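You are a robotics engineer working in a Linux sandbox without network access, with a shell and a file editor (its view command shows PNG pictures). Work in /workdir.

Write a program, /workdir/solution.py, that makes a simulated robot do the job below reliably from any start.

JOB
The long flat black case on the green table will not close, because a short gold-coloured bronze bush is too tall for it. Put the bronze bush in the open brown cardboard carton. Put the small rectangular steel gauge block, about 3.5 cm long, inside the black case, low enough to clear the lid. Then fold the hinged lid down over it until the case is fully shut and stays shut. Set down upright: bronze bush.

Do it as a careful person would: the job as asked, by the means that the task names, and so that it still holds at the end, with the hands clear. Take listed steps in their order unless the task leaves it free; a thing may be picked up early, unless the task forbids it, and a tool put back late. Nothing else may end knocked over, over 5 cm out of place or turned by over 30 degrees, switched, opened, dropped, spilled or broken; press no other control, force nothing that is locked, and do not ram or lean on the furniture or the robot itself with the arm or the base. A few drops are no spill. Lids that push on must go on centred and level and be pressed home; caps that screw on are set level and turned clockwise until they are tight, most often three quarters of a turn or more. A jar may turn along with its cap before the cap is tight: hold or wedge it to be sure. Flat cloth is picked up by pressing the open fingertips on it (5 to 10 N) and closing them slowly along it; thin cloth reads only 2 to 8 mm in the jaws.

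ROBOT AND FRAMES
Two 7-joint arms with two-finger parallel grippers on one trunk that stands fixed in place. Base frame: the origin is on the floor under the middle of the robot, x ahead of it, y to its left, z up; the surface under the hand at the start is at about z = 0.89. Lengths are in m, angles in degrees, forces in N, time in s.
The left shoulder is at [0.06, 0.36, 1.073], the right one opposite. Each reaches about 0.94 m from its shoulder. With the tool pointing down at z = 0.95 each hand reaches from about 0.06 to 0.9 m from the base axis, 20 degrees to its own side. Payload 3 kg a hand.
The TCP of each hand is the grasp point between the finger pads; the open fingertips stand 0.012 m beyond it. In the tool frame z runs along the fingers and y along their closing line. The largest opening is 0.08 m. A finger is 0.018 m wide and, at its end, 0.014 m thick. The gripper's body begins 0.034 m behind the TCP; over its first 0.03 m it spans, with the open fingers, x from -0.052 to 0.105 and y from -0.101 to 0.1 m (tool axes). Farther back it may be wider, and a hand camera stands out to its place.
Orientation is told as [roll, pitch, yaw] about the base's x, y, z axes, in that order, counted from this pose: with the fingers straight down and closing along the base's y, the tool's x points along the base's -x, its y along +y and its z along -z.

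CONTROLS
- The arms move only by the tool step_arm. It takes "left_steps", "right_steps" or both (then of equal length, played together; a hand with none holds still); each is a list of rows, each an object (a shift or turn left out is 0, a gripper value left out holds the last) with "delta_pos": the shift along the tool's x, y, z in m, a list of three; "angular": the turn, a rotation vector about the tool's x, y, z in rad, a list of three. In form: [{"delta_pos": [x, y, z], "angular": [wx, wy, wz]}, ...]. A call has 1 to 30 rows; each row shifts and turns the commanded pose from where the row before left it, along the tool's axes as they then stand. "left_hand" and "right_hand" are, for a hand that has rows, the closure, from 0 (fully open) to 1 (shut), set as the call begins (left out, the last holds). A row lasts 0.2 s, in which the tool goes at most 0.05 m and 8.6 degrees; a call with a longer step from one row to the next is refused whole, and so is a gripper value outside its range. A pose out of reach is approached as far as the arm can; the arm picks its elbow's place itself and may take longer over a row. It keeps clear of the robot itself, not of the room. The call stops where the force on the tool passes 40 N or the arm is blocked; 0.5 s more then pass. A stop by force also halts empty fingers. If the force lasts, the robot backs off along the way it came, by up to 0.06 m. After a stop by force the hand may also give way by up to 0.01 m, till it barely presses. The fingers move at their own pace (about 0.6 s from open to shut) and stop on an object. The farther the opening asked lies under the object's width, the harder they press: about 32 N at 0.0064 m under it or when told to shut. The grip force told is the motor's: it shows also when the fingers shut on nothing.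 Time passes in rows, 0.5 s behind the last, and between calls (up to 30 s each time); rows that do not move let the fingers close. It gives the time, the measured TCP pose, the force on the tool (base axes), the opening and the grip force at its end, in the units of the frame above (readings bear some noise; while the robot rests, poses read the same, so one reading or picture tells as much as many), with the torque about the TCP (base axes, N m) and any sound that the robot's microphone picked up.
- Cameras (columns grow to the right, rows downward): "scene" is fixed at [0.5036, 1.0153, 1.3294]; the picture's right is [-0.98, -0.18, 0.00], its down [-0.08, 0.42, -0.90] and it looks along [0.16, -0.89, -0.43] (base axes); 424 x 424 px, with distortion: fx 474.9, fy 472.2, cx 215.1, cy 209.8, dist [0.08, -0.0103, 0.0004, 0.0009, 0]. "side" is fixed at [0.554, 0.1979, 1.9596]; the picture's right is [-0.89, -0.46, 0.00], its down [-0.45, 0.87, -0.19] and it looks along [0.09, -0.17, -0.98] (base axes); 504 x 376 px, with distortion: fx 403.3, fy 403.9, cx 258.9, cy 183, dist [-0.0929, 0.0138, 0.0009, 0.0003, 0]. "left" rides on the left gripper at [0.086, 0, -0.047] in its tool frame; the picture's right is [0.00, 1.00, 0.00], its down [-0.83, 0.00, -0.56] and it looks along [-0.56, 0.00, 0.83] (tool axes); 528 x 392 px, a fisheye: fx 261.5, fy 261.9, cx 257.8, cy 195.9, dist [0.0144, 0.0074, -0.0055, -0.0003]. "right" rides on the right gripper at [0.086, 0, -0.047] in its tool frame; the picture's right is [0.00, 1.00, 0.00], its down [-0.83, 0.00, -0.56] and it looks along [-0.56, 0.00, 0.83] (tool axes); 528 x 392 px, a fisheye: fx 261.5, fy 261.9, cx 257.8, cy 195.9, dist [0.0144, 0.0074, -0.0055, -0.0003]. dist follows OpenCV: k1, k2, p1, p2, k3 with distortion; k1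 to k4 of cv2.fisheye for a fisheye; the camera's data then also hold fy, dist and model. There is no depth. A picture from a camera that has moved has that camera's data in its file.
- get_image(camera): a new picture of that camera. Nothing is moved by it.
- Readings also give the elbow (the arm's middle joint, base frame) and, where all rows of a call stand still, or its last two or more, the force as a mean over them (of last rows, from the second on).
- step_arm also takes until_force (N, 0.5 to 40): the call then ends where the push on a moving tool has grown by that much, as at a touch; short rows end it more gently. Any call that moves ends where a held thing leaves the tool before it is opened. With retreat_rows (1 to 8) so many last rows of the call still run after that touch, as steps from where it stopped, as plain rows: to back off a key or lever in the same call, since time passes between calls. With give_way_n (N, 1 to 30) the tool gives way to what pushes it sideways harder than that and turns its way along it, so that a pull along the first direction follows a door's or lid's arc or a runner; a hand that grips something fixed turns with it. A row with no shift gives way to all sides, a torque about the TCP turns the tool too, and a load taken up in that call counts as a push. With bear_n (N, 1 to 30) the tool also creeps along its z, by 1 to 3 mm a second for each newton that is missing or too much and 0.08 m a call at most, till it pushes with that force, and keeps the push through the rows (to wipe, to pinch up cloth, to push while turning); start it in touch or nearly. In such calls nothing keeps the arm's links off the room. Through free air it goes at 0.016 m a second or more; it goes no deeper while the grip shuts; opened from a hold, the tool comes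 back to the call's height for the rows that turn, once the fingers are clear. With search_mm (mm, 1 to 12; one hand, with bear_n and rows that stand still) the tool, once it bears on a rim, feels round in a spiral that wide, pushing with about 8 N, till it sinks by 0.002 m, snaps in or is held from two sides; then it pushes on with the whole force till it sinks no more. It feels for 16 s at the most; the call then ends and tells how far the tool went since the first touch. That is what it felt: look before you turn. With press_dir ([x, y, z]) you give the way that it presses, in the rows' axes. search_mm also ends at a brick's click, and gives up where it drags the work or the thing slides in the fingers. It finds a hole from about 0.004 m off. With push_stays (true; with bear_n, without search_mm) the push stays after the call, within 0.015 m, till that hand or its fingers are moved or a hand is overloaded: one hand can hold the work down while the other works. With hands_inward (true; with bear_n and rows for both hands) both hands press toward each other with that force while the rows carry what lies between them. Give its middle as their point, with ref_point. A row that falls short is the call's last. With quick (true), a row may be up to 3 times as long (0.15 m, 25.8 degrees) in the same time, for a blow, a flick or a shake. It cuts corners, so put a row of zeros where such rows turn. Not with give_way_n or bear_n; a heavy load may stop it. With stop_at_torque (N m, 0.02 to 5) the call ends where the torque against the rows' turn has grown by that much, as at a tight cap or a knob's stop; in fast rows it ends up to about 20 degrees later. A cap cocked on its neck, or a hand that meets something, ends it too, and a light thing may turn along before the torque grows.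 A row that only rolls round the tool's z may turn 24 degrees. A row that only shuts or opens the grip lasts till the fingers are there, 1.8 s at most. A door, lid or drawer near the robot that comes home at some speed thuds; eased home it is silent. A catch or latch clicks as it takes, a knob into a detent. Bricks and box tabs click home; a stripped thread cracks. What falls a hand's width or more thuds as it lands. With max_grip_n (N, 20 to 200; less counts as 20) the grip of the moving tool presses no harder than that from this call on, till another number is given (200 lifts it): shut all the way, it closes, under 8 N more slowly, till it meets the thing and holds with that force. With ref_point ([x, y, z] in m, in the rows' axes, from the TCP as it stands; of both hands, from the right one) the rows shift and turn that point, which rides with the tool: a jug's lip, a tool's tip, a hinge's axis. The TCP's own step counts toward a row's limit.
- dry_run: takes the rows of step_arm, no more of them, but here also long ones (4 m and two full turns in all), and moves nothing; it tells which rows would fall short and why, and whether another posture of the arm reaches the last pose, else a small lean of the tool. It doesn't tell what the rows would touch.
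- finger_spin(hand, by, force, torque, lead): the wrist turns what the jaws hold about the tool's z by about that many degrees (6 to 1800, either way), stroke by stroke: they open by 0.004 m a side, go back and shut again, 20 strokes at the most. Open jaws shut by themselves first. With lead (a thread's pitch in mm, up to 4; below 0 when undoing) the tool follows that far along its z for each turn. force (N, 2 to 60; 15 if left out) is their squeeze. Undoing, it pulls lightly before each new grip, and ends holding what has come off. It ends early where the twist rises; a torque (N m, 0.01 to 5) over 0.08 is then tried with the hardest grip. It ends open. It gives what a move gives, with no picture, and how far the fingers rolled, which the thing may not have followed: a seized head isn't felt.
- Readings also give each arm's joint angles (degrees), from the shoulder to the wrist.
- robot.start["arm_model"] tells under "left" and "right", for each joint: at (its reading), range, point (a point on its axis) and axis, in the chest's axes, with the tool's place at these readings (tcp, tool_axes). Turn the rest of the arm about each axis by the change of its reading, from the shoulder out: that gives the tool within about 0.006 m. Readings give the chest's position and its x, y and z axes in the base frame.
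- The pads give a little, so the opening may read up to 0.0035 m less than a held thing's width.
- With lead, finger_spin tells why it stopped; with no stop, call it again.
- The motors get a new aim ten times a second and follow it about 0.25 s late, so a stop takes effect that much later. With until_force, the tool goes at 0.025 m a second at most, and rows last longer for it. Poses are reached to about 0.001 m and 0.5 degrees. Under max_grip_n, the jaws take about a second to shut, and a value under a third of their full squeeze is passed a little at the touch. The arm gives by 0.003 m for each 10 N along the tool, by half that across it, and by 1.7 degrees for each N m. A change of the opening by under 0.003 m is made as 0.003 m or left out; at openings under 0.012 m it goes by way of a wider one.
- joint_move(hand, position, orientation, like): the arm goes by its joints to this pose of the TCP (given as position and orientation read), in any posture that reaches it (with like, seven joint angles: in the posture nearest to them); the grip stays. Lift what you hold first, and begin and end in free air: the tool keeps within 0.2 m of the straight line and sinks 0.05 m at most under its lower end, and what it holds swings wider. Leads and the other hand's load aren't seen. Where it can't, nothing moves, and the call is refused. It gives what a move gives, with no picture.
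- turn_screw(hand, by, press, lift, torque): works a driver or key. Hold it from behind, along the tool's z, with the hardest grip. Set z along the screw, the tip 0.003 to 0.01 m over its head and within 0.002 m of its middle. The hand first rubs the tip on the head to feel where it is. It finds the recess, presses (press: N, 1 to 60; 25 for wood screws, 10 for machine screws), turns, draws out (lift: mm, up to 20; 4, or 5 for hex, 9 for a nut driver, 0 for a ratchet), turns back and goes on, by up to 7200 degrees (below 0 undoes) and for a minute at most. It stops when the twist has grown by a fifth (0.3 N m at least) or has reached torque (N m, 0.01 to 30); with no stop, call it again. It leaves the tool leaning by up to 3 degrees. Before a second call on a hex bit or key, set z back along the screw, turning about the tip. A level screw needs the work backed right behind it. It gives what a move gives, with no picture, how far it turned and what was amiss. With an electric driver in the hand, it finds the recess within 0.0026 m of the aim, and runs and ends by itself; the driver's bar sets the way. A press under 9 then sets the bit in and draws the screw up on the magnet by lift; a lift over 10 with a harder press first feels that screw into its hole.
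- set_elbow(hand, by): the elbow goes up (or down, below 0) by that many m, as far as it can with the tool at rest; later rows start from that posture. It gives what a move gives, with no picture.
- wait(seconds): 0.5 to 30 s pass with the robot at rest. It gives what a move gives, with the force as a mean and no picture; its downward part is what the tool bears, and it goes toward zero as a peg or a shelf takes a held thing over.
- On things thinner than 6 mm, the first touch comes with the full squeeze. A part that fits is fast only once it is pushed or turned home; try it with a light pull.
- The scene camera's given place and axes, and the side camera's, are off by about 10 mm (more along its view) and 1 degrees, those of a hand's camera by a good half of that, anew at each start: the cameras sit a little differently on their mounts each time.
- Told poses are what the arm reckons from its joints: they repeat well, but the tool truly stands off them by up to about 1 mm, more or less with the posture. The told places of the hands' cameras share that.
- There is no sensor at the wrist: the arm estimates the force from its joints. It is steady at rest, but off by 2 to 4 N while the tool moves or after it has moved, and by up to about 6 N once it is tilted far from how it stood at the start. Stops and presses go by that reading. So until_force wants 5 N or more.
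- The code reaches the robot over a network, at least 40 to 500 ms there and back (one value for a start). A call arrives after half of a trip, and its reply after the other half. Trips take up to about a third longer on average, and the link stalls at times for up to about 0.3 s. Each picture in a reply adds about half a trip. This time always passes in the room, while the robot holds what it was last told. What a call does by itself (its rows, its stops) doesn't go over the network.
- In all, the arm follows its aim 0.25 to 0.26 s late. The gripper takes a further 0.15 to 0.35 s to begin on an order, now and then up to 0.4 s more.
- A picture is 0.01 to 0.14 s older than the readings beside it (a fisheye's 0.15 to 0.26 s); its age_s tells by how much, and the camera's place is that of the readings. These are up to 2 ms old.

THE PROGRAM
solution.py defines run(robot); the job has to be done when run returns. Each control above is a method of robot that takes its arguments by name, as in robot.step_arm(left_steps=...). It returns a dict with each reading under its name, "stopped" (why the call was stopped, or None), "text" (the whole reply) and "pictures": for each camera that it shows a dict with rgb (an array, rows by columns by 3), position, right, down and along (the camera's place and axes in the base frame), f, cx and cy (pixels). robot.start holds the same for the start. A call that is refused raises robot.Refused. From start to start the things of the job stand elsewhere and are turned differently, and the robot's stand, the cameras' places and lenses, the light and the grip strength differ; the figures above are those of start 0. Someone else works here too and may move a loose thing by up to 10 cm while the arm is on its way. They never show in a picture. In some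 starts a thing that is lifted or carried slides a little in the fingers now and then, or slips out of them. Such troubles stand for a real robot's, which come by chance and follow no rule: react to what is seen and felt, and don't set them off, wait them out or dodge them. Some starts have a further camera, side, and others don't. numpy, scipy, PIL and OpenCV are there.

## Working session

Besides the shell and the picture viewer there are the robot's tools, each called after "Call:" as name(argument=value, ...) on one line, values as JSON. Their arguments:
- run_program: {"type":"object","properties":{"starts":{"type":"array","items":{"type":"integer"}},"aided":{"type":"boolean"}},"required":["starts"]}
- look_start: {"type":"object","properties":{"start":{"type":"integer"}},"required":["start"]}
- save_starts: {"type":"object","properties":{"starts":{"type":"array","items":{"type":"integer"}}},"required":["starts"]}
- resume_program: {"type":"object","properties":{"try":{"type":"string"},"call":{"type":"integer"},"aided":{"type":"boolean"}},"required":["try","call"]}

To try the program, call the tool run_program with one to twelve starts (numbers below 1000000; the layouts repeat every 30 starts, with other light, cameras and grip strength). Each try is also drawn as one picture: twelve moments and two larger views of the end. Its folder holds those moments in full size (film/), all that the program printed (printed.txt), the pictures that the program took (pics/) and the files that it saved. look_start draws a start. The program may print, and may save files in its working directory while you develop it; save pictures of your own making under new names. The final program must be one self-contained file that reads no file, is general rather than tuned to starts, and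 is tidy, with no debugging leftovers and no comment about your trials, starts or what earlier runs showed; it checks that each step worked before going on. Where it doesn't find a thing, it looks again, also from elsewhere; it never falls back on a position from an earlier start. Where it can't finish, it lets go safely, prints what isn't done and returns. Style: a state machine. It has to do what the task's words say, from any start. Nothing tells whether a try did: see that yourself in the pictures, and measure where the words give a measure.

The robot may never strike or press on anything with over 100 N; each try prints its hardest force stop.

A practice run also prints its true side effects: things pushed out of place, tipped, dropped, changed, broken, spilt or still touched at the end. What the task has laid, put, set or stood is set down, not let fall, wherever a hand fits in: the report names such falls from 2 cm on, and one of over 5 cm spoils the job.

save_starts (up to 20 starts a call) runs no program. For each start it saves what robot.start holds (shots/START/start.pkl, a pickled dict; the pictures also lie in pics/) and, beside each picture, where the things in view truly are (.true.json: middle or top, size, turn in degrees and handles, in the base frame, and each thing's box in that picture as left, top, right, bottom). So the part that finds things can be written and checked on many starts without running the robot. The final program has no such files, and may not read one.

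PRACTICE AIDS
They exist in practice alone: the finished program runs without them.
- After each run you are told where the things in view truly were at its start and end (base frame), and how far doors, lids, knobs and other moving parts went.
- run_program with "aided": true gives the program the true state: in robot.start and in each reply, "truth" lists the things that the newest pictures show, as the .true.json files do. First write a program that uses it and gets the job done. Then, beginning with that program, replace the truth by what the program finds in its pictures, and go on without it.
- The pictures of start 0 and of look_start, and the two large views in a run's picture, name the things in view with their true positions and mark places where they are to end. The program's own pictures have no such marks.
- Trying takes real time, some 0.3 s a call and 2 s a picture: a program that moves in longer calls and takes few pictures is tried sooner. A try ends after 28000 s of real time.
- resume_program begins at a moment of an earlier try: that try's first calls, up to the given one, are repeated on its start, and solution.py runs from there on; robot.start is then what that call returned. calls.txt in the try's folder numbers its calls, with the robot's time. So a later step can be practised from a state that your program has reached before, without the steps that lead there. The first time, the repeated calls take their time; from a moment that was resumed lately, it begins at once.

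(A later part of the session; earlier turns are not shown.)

View /tmp/a.png

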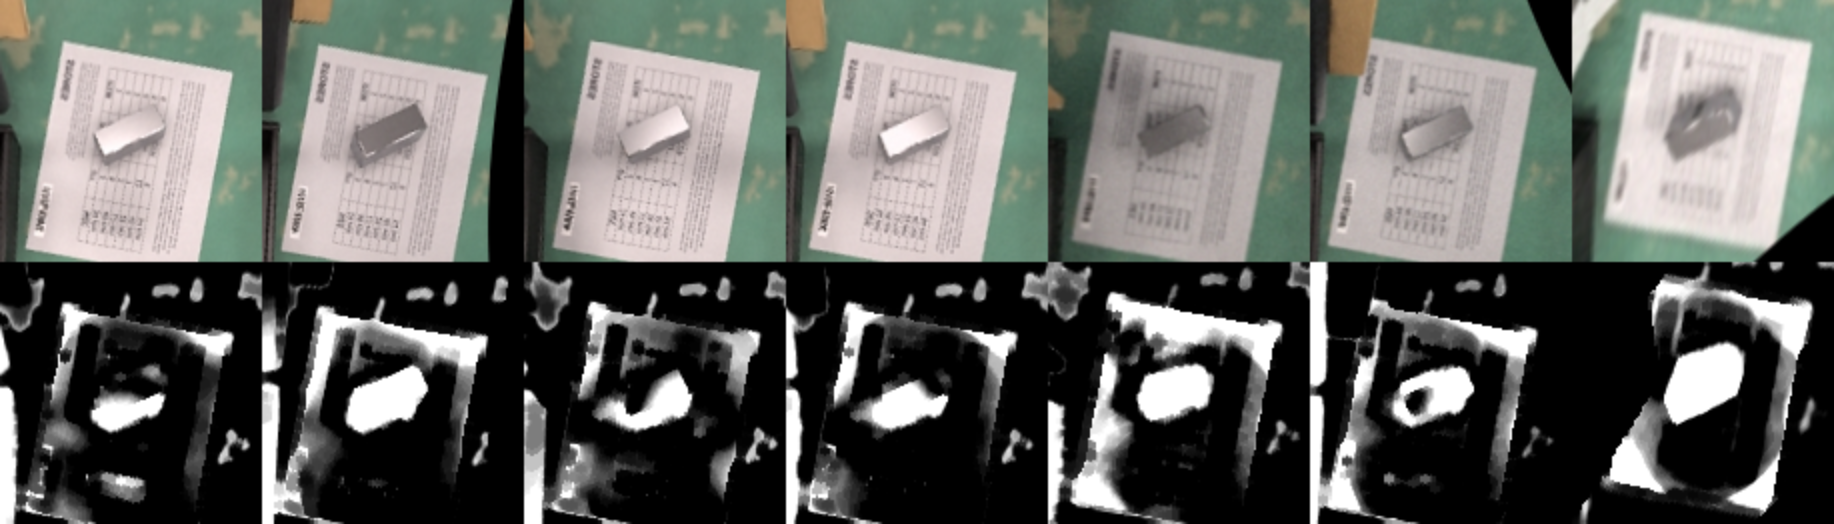

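```bash
cd /workdir && ls && wc -l src/*.py && cat build.sh && cat src/p1_head.py src/p2_view.py
```

```text
__pycache__
b2.sh
brief.sh
build.sh
camlib.py
collect.py
data
dev.py
devlog.py
ed.py
exp1.py
exp2.py
exp3.py
exp4.py
exp5.py
exp6.py
exp_base.py
lay.py
mont.py
pics
runs
shots
show.py
solution.py
src
start0
summ.py
t_12.py
t_18.py
t_18b.py
t_18c.py
t_18d.py
t_all.py
t_arm.py
t_arm2.py
t_b.py
t_bottle.py
t_c.py
t_cal.py
t_crop.py
t_crop2.py
t_e.py
t_fall.py
t_find.py
t_flip.py
t_fore.py
t_g2.py
t_gap.py
t_glint.py
t_grain.py
t_insp.py
t_look.py
t_paper.py
t_part.py
t_plan.py
t_post.py
t_scores.py
t_see.py
t_shade.py
t_show.py
t_tray.py
  157 src/p1_head.py
  235 src/p2_view.py
  427 src/p3_things.py
  223 src/p4_scene.py
  209 src/p5_arm.py
  255 src/p6_plan.py
  390 src/p7_job.py
 1896 total
#!/bin/bash
cd /workdir; cat src/p*.py > solution.py
if [ "$1" != final ]; then cat devlog.py >> solution.py; fi
if [ -n "$2" ]; then cat $2 >> solution.py; fi
python3 -m py_compile solution.py && wc -l solution.py
"""Bush into the carton, gauge block into the case, lid shut.

The hand cameras are first calibrated on the table's texture. Things are then found by fitting
their outlines to several pictures, and every move is planned against a model of the hand, the
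arm's reach and the things on the table. A state machine (class Job) does the steps in order,
looks again before each one and checks it afterwards.
"""
import itertools
from collections import Counter
from contextlib import suppress
from dataclasses import dataclass, replace
from enum import Enum
from functools import cached_property, lru_cache

import cv2
import numpy as np
from scipy.ndimage import distance_transform_edt
from scipy.optimize import least_squares
from scipy.spatial.transform import Rotation

UP = np.array([0.0, 0.0, 1.0])
TABLE_Z = 0.89

# Sizes of the things, in m.
CASE_SIZE = (0.28, 0.10, 0.018)
CASE_WALL, CASE_FLOOR, LID_THICKNESS = 0.006, 0.004, 0.012
LID_OPEN = 105.0
CARTON_SIZE = (0.36, 0.17, 0.06)
CARTON_WALL, CARTON_FLOOR = 0.005, 0.003
BUSH_DIAMETER, BUSH_BORE, BUSH_HEIGHT = 0.023, 0.0165, 0.025
BLOCK_SIZE = (0.035, 0.014, 0.009)
SMALL_THING_HEIGHT = 0.026
TRAY_SIZE = (0.60, 0.40, 0.085)
TRAY_OVERHANG, TRAY_UNDERSIDE = 0.055, 0.044
BOTTLE_HEIGHT, BOTTLE_LABEL_HEIGHT = 0.21, 0.11

# The robot, in m and degrees.
SHOULDERS = {"left": np.array([0.06, 0.36, 1.073]), "right": np.array([0.06, -0.36, 1.073])}
REACH, ARM_LENGTH = 0.94, 0.7194            # from the shoulder to the TCP and to the wrist
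WRIST_BACK, WRIST_OFFSET = 0.2077, 0.088    # the wrist's place behind the TCP and beside the tool's axis
TWIST_RANGE = (-205.0, 115.0)
MOST_INWARD = -45.0                         # how far a survey swings an arm across the trunk
CAMERA_PLACE = np.array([0.086, 0.0, -0.047])
FULL_OPENING, EMPTY_JAWS = 0.08, 0.004
TIP_LENGTH, TIP_HALF_WIDTH = 0.012, 0.009

# How the work is done.
TIP_GAP = 0.002                             # between the fingertips and the ground at a grasp, in m
WAY_IN = (0.055, 0.027, 0.0)                # how far back the hand is on its way to a grasp or a resting place, in m
RISE = 0.015                                # how much higher it is on that way, in m
LOWEST_LOOKOUT = TABLE_Z + 0.05             # of the TCP while a picture is taken, in m
CLOSE_UP = (0.055, 0.065, 0.08, 0.1, 0.125)  # distances from which an end of the bush is looked at, in m
LEAST_SCORES = (0.62, 0.62, 0.5, 0.4)       # that a part's fit needs, after so many searches for it
TOP_GLINT = 0.21                            # the least glint of the bush's top end, as a log ratio of brightness
CARTON_PUSHES = (0.05, 0.07, 0.09)          # how far the carton's end may be pushed aside for a while, in m
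CARTON_LEVER = 0.15                         # how far from its middle it is pushed, in m
LID_CONTACT = 0.083                         # how far from the hinge the fingertips push the lid, in m
LID_STOPS = (100.0, 85.0, 75.0)             # angles at which the lid stays by itself
LID_AJAR = 12.0                             # the angle from which the lid is pressed straight down
LID_PRESS = 28.0                            # the hardest press on the lid, in N
# The hand's leans before and after a move that turns the bush over, or that lays the block down from its end.
QUARTER_TURNS = ((-50, 25), (-45, 25), (-50, 18), (25, -50), (25, -45), (18, -50))
TIPPING_TURNS = ((25, -28), (15, -38), (5, -47), (-28, 25), (-38, 15), (-47, 5))


# ---------------------------------------------------------------- geometry

def unit(vectors):
    return vectors / np.linalg.norm(vectors, axis=-1, keepdims=True)


def heading(degrees):
    """The level unit vector with this azimuth."""
    angle = np.radians(degrees)
    return np.array([np.cos(angle), np.sin(angle), 0.0])


def azimuth(vector):
    return float(np.degrees(np.arctan2(vector[1], vector[0])))


def wrap(degrees, period=360.0):
    return (degrees + period / 2) % period - period / 2


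def over_table(point, height=0.0):
    """The point that lies straight over or under this one, at a height above the table."""
    return np.array([point[0], point[1], TABLE_Z + height])


def level_axes(yaw):
    return np.column_stack([heading(yaw), heading(yaw + 90), UP])


@lru_cache(maxsize=4096)
def tool_axes(closing, lean=0.0):
    """Axes of a hand whose fingers close along a level line with the azimuth `closing`.

    The hand leans about that line, toward its camera's side if `lean` is positive.
    """
    y = heading(closing)
    angle = np.radians(lean)
    z = -np.cos(angle) * UP - np.sin(angle) * heading(closing + 90)
    return np.column_stack([np.cross(y, z), y, z])


def nearest_shoulder(points):
    """How far points are from the nearer shoulder, seen from above."""
    return np.min([np.linalg.norm((points - shoulder)[..., :2], axis=-1) for shoulder in SHOULDERS.values()], axis=0)


@dataclass(frozen=True, eq=False)
class Pose:
    p: np.ndarray
    axes: np.ndarray

    def shifted(self, shift):
        return Pose(self.p + shift, self.axes)

    def backed(self, distance):
        return self.shifted(-distance * self.axes[:, 2])

    def to_base(self, points):
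        return np.asarray(points) @ self.axes.T + self.p

    def to_local(self, points):
        return (np.asarray(points) - self.p) @ self.axes

    def turn_to(self, other):
        return Rotation.from_matrix(self.axes.T @ other.axes).as_rotvec()

    def toward(self, other, share):
        turn = Rotation.from_rotvec(share * self.turn_to(other)).as_matrix()
        return Pose(self.p + share * (other.p - self.p), self.axes @ turn)


CUBE = np.array(list(itertools.product((-1.0, 1.0), repeat=3)))


@dataclass(frozen=True, eq=False)
class Box:
    pose: Pose
    half: np.ndarray

    @staticmethod
    def spanning(frame, low, high):
        """The box between two corners that are given in a frame."""
        low, high = np.array(low), np.array(high)
        return Box(Pose(frame.to_base((low + high) / 2), frame.axes), (high - low) / 2)

    def corners(self):
        return self.pose.to_base(CUBE * self.half)

    def distance(self, points):
        """Signed distance of points from the surface."""
        excess = np.abs(self.pose.to_local(points)) - self.half
        return np.linalg.norm(np.maximum(excess, 0), axis=-1) + np.minimum(excess.max(axis=-1), 0)


# ---------------------------------------------------------------- pictures

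class Camera:
    """A hand's camera. `mount` is how it truly sits against its told place: turn, then shift."""

    def __init__(self):
        self.mount = np.zeros(6)


@dataclass(frozen=True, eq=False)
class Grid:
    """A level raster; its columns run along the base's x and its rows along the base's y."""
    corner: np.ndarray
    step: float
    shape: tuple

    @staticmethod
    def around(centre, radius, step):
        count = int(2 * radius / step) + 1
        return Grid(np.asarray(centre)[:2] - radius, step, (count, count))

    def points(self, z=TABLE_Z):
        rows, columns = np.indices(self.shape)
        return self.place(np.stack([columns, rows], axis=-1), z)

    def place(self, cells, z=TABLE_Z):
        xy = self.corner + self.step * np.asarray(cells, float)
        return np.concatenate([xy, np.full(xy.shape[:-1] + (1,), z)], axis=-1)

    def cell(self, points):
        return (np.asarray(points)[..., :2] - self.corner) / self.step

    def read(self, image, points, outside=0.0):
        columns, rows = np.moveaxis(np.round(self.cell(points)).astype(int), -1, 0)
        inside = (rows >= 0) & (rows < self.shape[0]) & (columns >= 0) & (columns < self.shape[1])
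        return np.where(inside, image[rows * inside, columns * inside], outside)

    def distance_to(self, mask):
        """For each cell, how far the nearest cell of a mask is, in m."""
        cells = cv2.distanceTransform((~mask).astype(np.uint8), cv2.DIST_L2, 5)
        return np.minimum(cells * self.step, 1.0)

    def fill(self, outlines):
        """The share of each cell that convex outlines cover."""
        cover = np.zeros(self.shape, np.uint8)
        for outline in outlines:
            cells = np.clip(self.cell(outline), -4000, 4000)
            hull = cv2.convexHull(np.round(cells * 16).astype(np.int32))
            cv2.fillConvexPoly(cover, hull, 255, cv2.LINE_AA, 4)
        return cover.astype(np.float32) / 255


def ramp(values, low, high):
    """0 at `low`, 1 at `high`, straight between them."""
    return np.clip((values - low) / (high - low), 0, 1).astype(np.float32)


def disc(radius):
    return cv2.getStructuringElement(cv2.MORPH_ELLIPSE, (2 * int(radius) + 1,) * 2)


def grow(mask, cells):
    return cv2.dilate(mask.astype(np.uint8), disc(cells)) > 0


def without_specks(mask, cells):
    return cv2.morphologyEx(mask.astype(np.uint8), cv2.MORPH_OPEN, disc(cells)) > 0


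class View:
    """One picture of a hand's camera, with its colours measured against the table's green."""

    def __init__(self, camera, picture, hand, opening, load=None):
        self.camera = camera
        self.lens = picture
        axes = np.column_stack([picture["right"], picture["down"], picture["along"]])
        self.told = Pose(np.array(picture["position"]), Rotation.from_matrix(axes).as_matrix())
        self.usable = self._usable_pixels(hand, opening, load)

        rgb = cv2.GaussianBlur(picture["rgb"].astype(np.float32), (0, 0), 0.6) + 6
        red, green, blue = np.moveaxis(np.log(rgb), -1, 0)
        self.greenness = green - red
        self.yellowness = (red + green) / 2 - blue
        self.light = np.log(rgb.mean(axis=-1))
        table = self.usable & (self.greenness > 0.25) & (green > blue) & (self.light > np.log(70))
        if table.sum() > 2000:
            self.light = self.light - np.median(self.light[table])
            self.yellowness = self.yellowness - np.median(self.yellowness[table])
            self.greenness = self.greenness / np.median(self.greenness[table])
        else:
            self.light = self.light - np.log(140)
            self.greenness = self.greenness / 0.45

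    def _usable_pixels(self, hand, opening, load):
        """Leaves out the lens's dark corners and the hand's own fingers, body and load."""
        shape = self.lens["rgb"].shape[:2]
        rows, columns = np.indices(shape)
        hidden = np.hypot(columns - self.lens["cx"], rows - self.lens["cy"]) > 0.425 * np.hypot(*shape)
        hidden = hidden.astype(np.uint8)
        gap = opening / 2
        parts = [((-0.02, y, -0.1), (0.024, y + 0.04, -0.03)) for y in np.arange(-0.1, 0.09, 0.04)]
        for sign in (-1, 1):
            parts.append(((-0.014, sign * (gap - 0.007), -0.016), (0.014, sign * (gap + 0.02), 0.018)))
            parts.append(((-0.014, sign * (gap - 0.002), -0.036), (0.015, sign * (gap + 0.033), -0.004)))
        if load is not None:
            parts.append((load.min(axis=0) - 0.008, load.max(axis=0) + 0.008))
        for low, high in parts:
            pixels = self.project(Box.spanning(hand, low, high).corners())
            cv2.fillConvexPoly(hidden, cv2.convexHull(pixels.astype(np.int32)), 1)
        return hidden == 0

    def pose(self, mount=None):
        mount = self.camera.mount if mount is None else mount
        return Pose(self.told.to_base(mount[3:]), self.told.axes @ Rotation.from_rotvec(mount[:3]).as_matrix())

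    def project(self, points):
        local = self.pose().to_local(points)
        off_axis = np.hypot(local[..., 0], local[..., 1]) + 1e-9
        angle = np.minimum(np.arctan2(off_axis, local[..., 2]), 1.6)
        bent = angle * np.polyval([*self.lens["dist"][3::-1], 1.0], angle ** 2)
        focal = np.array([self.lens["f"], self.lens["fy"]])
        return local[..., :2] * (bent / off_axis)[..., None] * focal + [self.lens["cx"], self.lens["cy"]]

    def cast(self, points, z=TABLE_Z):
        """Where the lines of sight through points meet a level plane."""
        eye = self.pose().p
        rays = np.asarray(points) - eye
        return eye + rays * ((eye[2] - z) / np.maximum(-rays[..., 2:], 1e-3))

    def rectify(self, grid, *images, z=TABLE_Z):
        """Which cells of a level plane the picture shows, and the images as they fall on them."""
        return self.sample(grid.points(z), *images)

    def sample(self, points, *images):
        """Which of an array of points the picture shows, and the images' values there."""
        pixels = self.project(points).astype(np.float32)
        usable, *values = (cv2.remap(image.astype(np.float32), pixels, None, cv2.INTER_LINEAR)
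                           for image in (self.usable, *images))
        return usable > 0.99, *values

    def covered_by(self, grid, solids, z=TABLE_Z):
        """The share of each cell that convex solids, given by their corners, hide."""
        return grid.fill([self.cast(corners, z) for corners in solids])

    # How much each pixel looks like a material, from 0 to 1.

    def green(self):
        return ramp(self.greenness, 0.35, 0.7) * ramp(self.light, -1.2, -0.9)

    def grey(self):
        return (ramp(self.greenness, 0.55, 0.3) * ramp(self.greenness, -0.65, -0.4)
                * ramp(self.yellowness, 0.19, 0.09) * ramp(self.yellowness, -0.5, -0.35))

    def black(self):
        """Dark green counts half: it may be a shadow, or a glossy wall that mirrors the table."""
        dark = ramp(self.light, -0.65, -0.95) * (0.5 + 0.5 * ramp(self.greenness, 0.8, 0.45))
        return np.maximum(dark * ramp(self.greenness, -1.1, -0.7), self.grey() * ramp(self.light, 0.15, -0.15))

    def brown(self):
        return ramp(self.yellowness, 0.25, 0.45) * ramp(self.greenness, 0.15, -0.1)

    def paper(self):
        return self.grey() * ramp(self.light, -0.15, 0.1)

    def blue(self):
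        return ramp(self.yellowness, -0.25, -0.4) * ramp(self.light, -0.9, -0.6)

    def gold(self):
        return ramp(self.yellowness, 0.25, 0.5) * ramp(self.greenness, 0.6, 0.35) * ramp(self.greenness, -1.9, -1.5)

    def gold_on_card(self):
        """Cardboard is golden too, but the bush is yellower, and orange plastic is redder."""
        hue, card = self.yellowness + self.greenness / 2, self.usable & (self.brown() > 0.9)
        return self.brown() * ramp(hue - (np.median(hue[card]) if card.any() else 0.0), 0.06, 0.2)


def match_spots(first, second, slack):
    """Pairs of table points at which two views put the same spot, at most `slack` m apart."""
    grid = Grid.around((first.pose().p + second.pose().p) / 2, 0.36, 0.0015)
    half, reach = 11, int(slack / grid.step)
    textures, shared = [], np.ones(grid.shape, bool)
    for view in (first, second):
        seen, greenness, flat = view.rectify(grid, view.greenness, view.green() + ramp(view.light, -0.1, 0.1))
        eye = view.pose().p
        steep = np.linalg.norm(grid.points()[..., :2] - eye[:2], axis=-1) < 1.5 * (eye[2] - TABLE_Z)
        mostly_green = cv2.blur(greenness, (2 * half + 1, 2 * half + 1)) > 0.45
        shared &= steep & mostly_green & ~grow(~seen | (flat < 0.3) | (greenness < -0.25), half + 2)
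        textures.append(cv2.GaussianBlur(greenness, (0, 0), 1.2))
    spots = cv2.goodFeaturesToTrack(textures[0], 60, 0.002, 10, mask=shared.astype(np.uint8), blockSize=7)
    pairs = []
    for column, row in np.zeros((0, 2), int) if spots is None else spots[:, 0].astype(int):
        span = half + reach
        if min(column, row) < span or max(column, row) >= grid.shape[0] - span:
            continue
        patch = textures[0][row - half:row + half + 1, column - half:column + half + 1]
        field = textures[1][row - span:row + span + 1, column - span:column + span + 1]
        fit = cv2.matchTemplate(field, patch, cv2.TM_CCOEFF_NORMED)
        _, best, _, (x, y) = cv2.minMaxLoc(fit)
        if best > 0.7 and 0 < x < 2 * reach and 0 < y < 2 * reach:
            fine = [(a - c) / min(2 * (a - 2 * b + c), -1e-6) for a, b, c in (fit[y, x - 1:x + 2], fit[y - 1:y + 2, x])]
            pairs.append(grid.place([(column, row), (column + x - reach + fine[0], row + y - reach + fine[1])]))
    return np.array(pairs).reshape(-1, 2, 3)


def calibrate(views):
    """Sets the cameras' mounts so that the views agree on where the table's spots are."""
    cameras = list(dict.fromkeys(view.camera for view in views))
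    usual = np.tile([0.01, 0.01, 0.01, 0.005, 0.005, 0.005], len(cameras))
    noise = 0.0008

    def landing(view, rays, mounts):
        eye = view.pose(mounts.reshape(-1, 6)[cameras.index(view.camera)])
        rays = rays @ eye.axes.T
        return eye.p[:2] + rays[:, :2] * (TABLE_Z - eye.p[2]) / rays[:, 2:]

    def misfit(mounts, matches, tolerance):
        terms = [mounts / usual]
        for first, first_rays, second, second_rays in matches:
            gaps = landing(first, first_rays, mounts) - landing(second, second_rays, mounts)
            size = np.sum(gaps ** 2, axis=1, keepdims=True) / tolerance ** 2 + 1e-12
            terms.append((gaps * np.sqrt(np.log1p(size) / size) / noise).ravel())
        return np.concatenate(terms)

    mounts = np.concatenate([camera.mount for camera in cameras])
    for slack, tolerances in ((0.03, (0.01, 0.003)), (0.006, (0.001,))):
        matches = []
        for first, second in itertools.combinations(views, 2):
            pairs = match_spots(first, second, slack)
            matches.append((first, first.pose().to_local(pairs[:, 0]), second, second.pose().to_local(pairs[:, 1])))
        for tolerance in tolerances:
            mounts = least_squares(misfit, mounts, x_scale=usual, args=(matches, tolerance)).x
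        for camera, mount in zip(cameras, mounts.reshape(-1, 6)):
            camera.mount = mount
```

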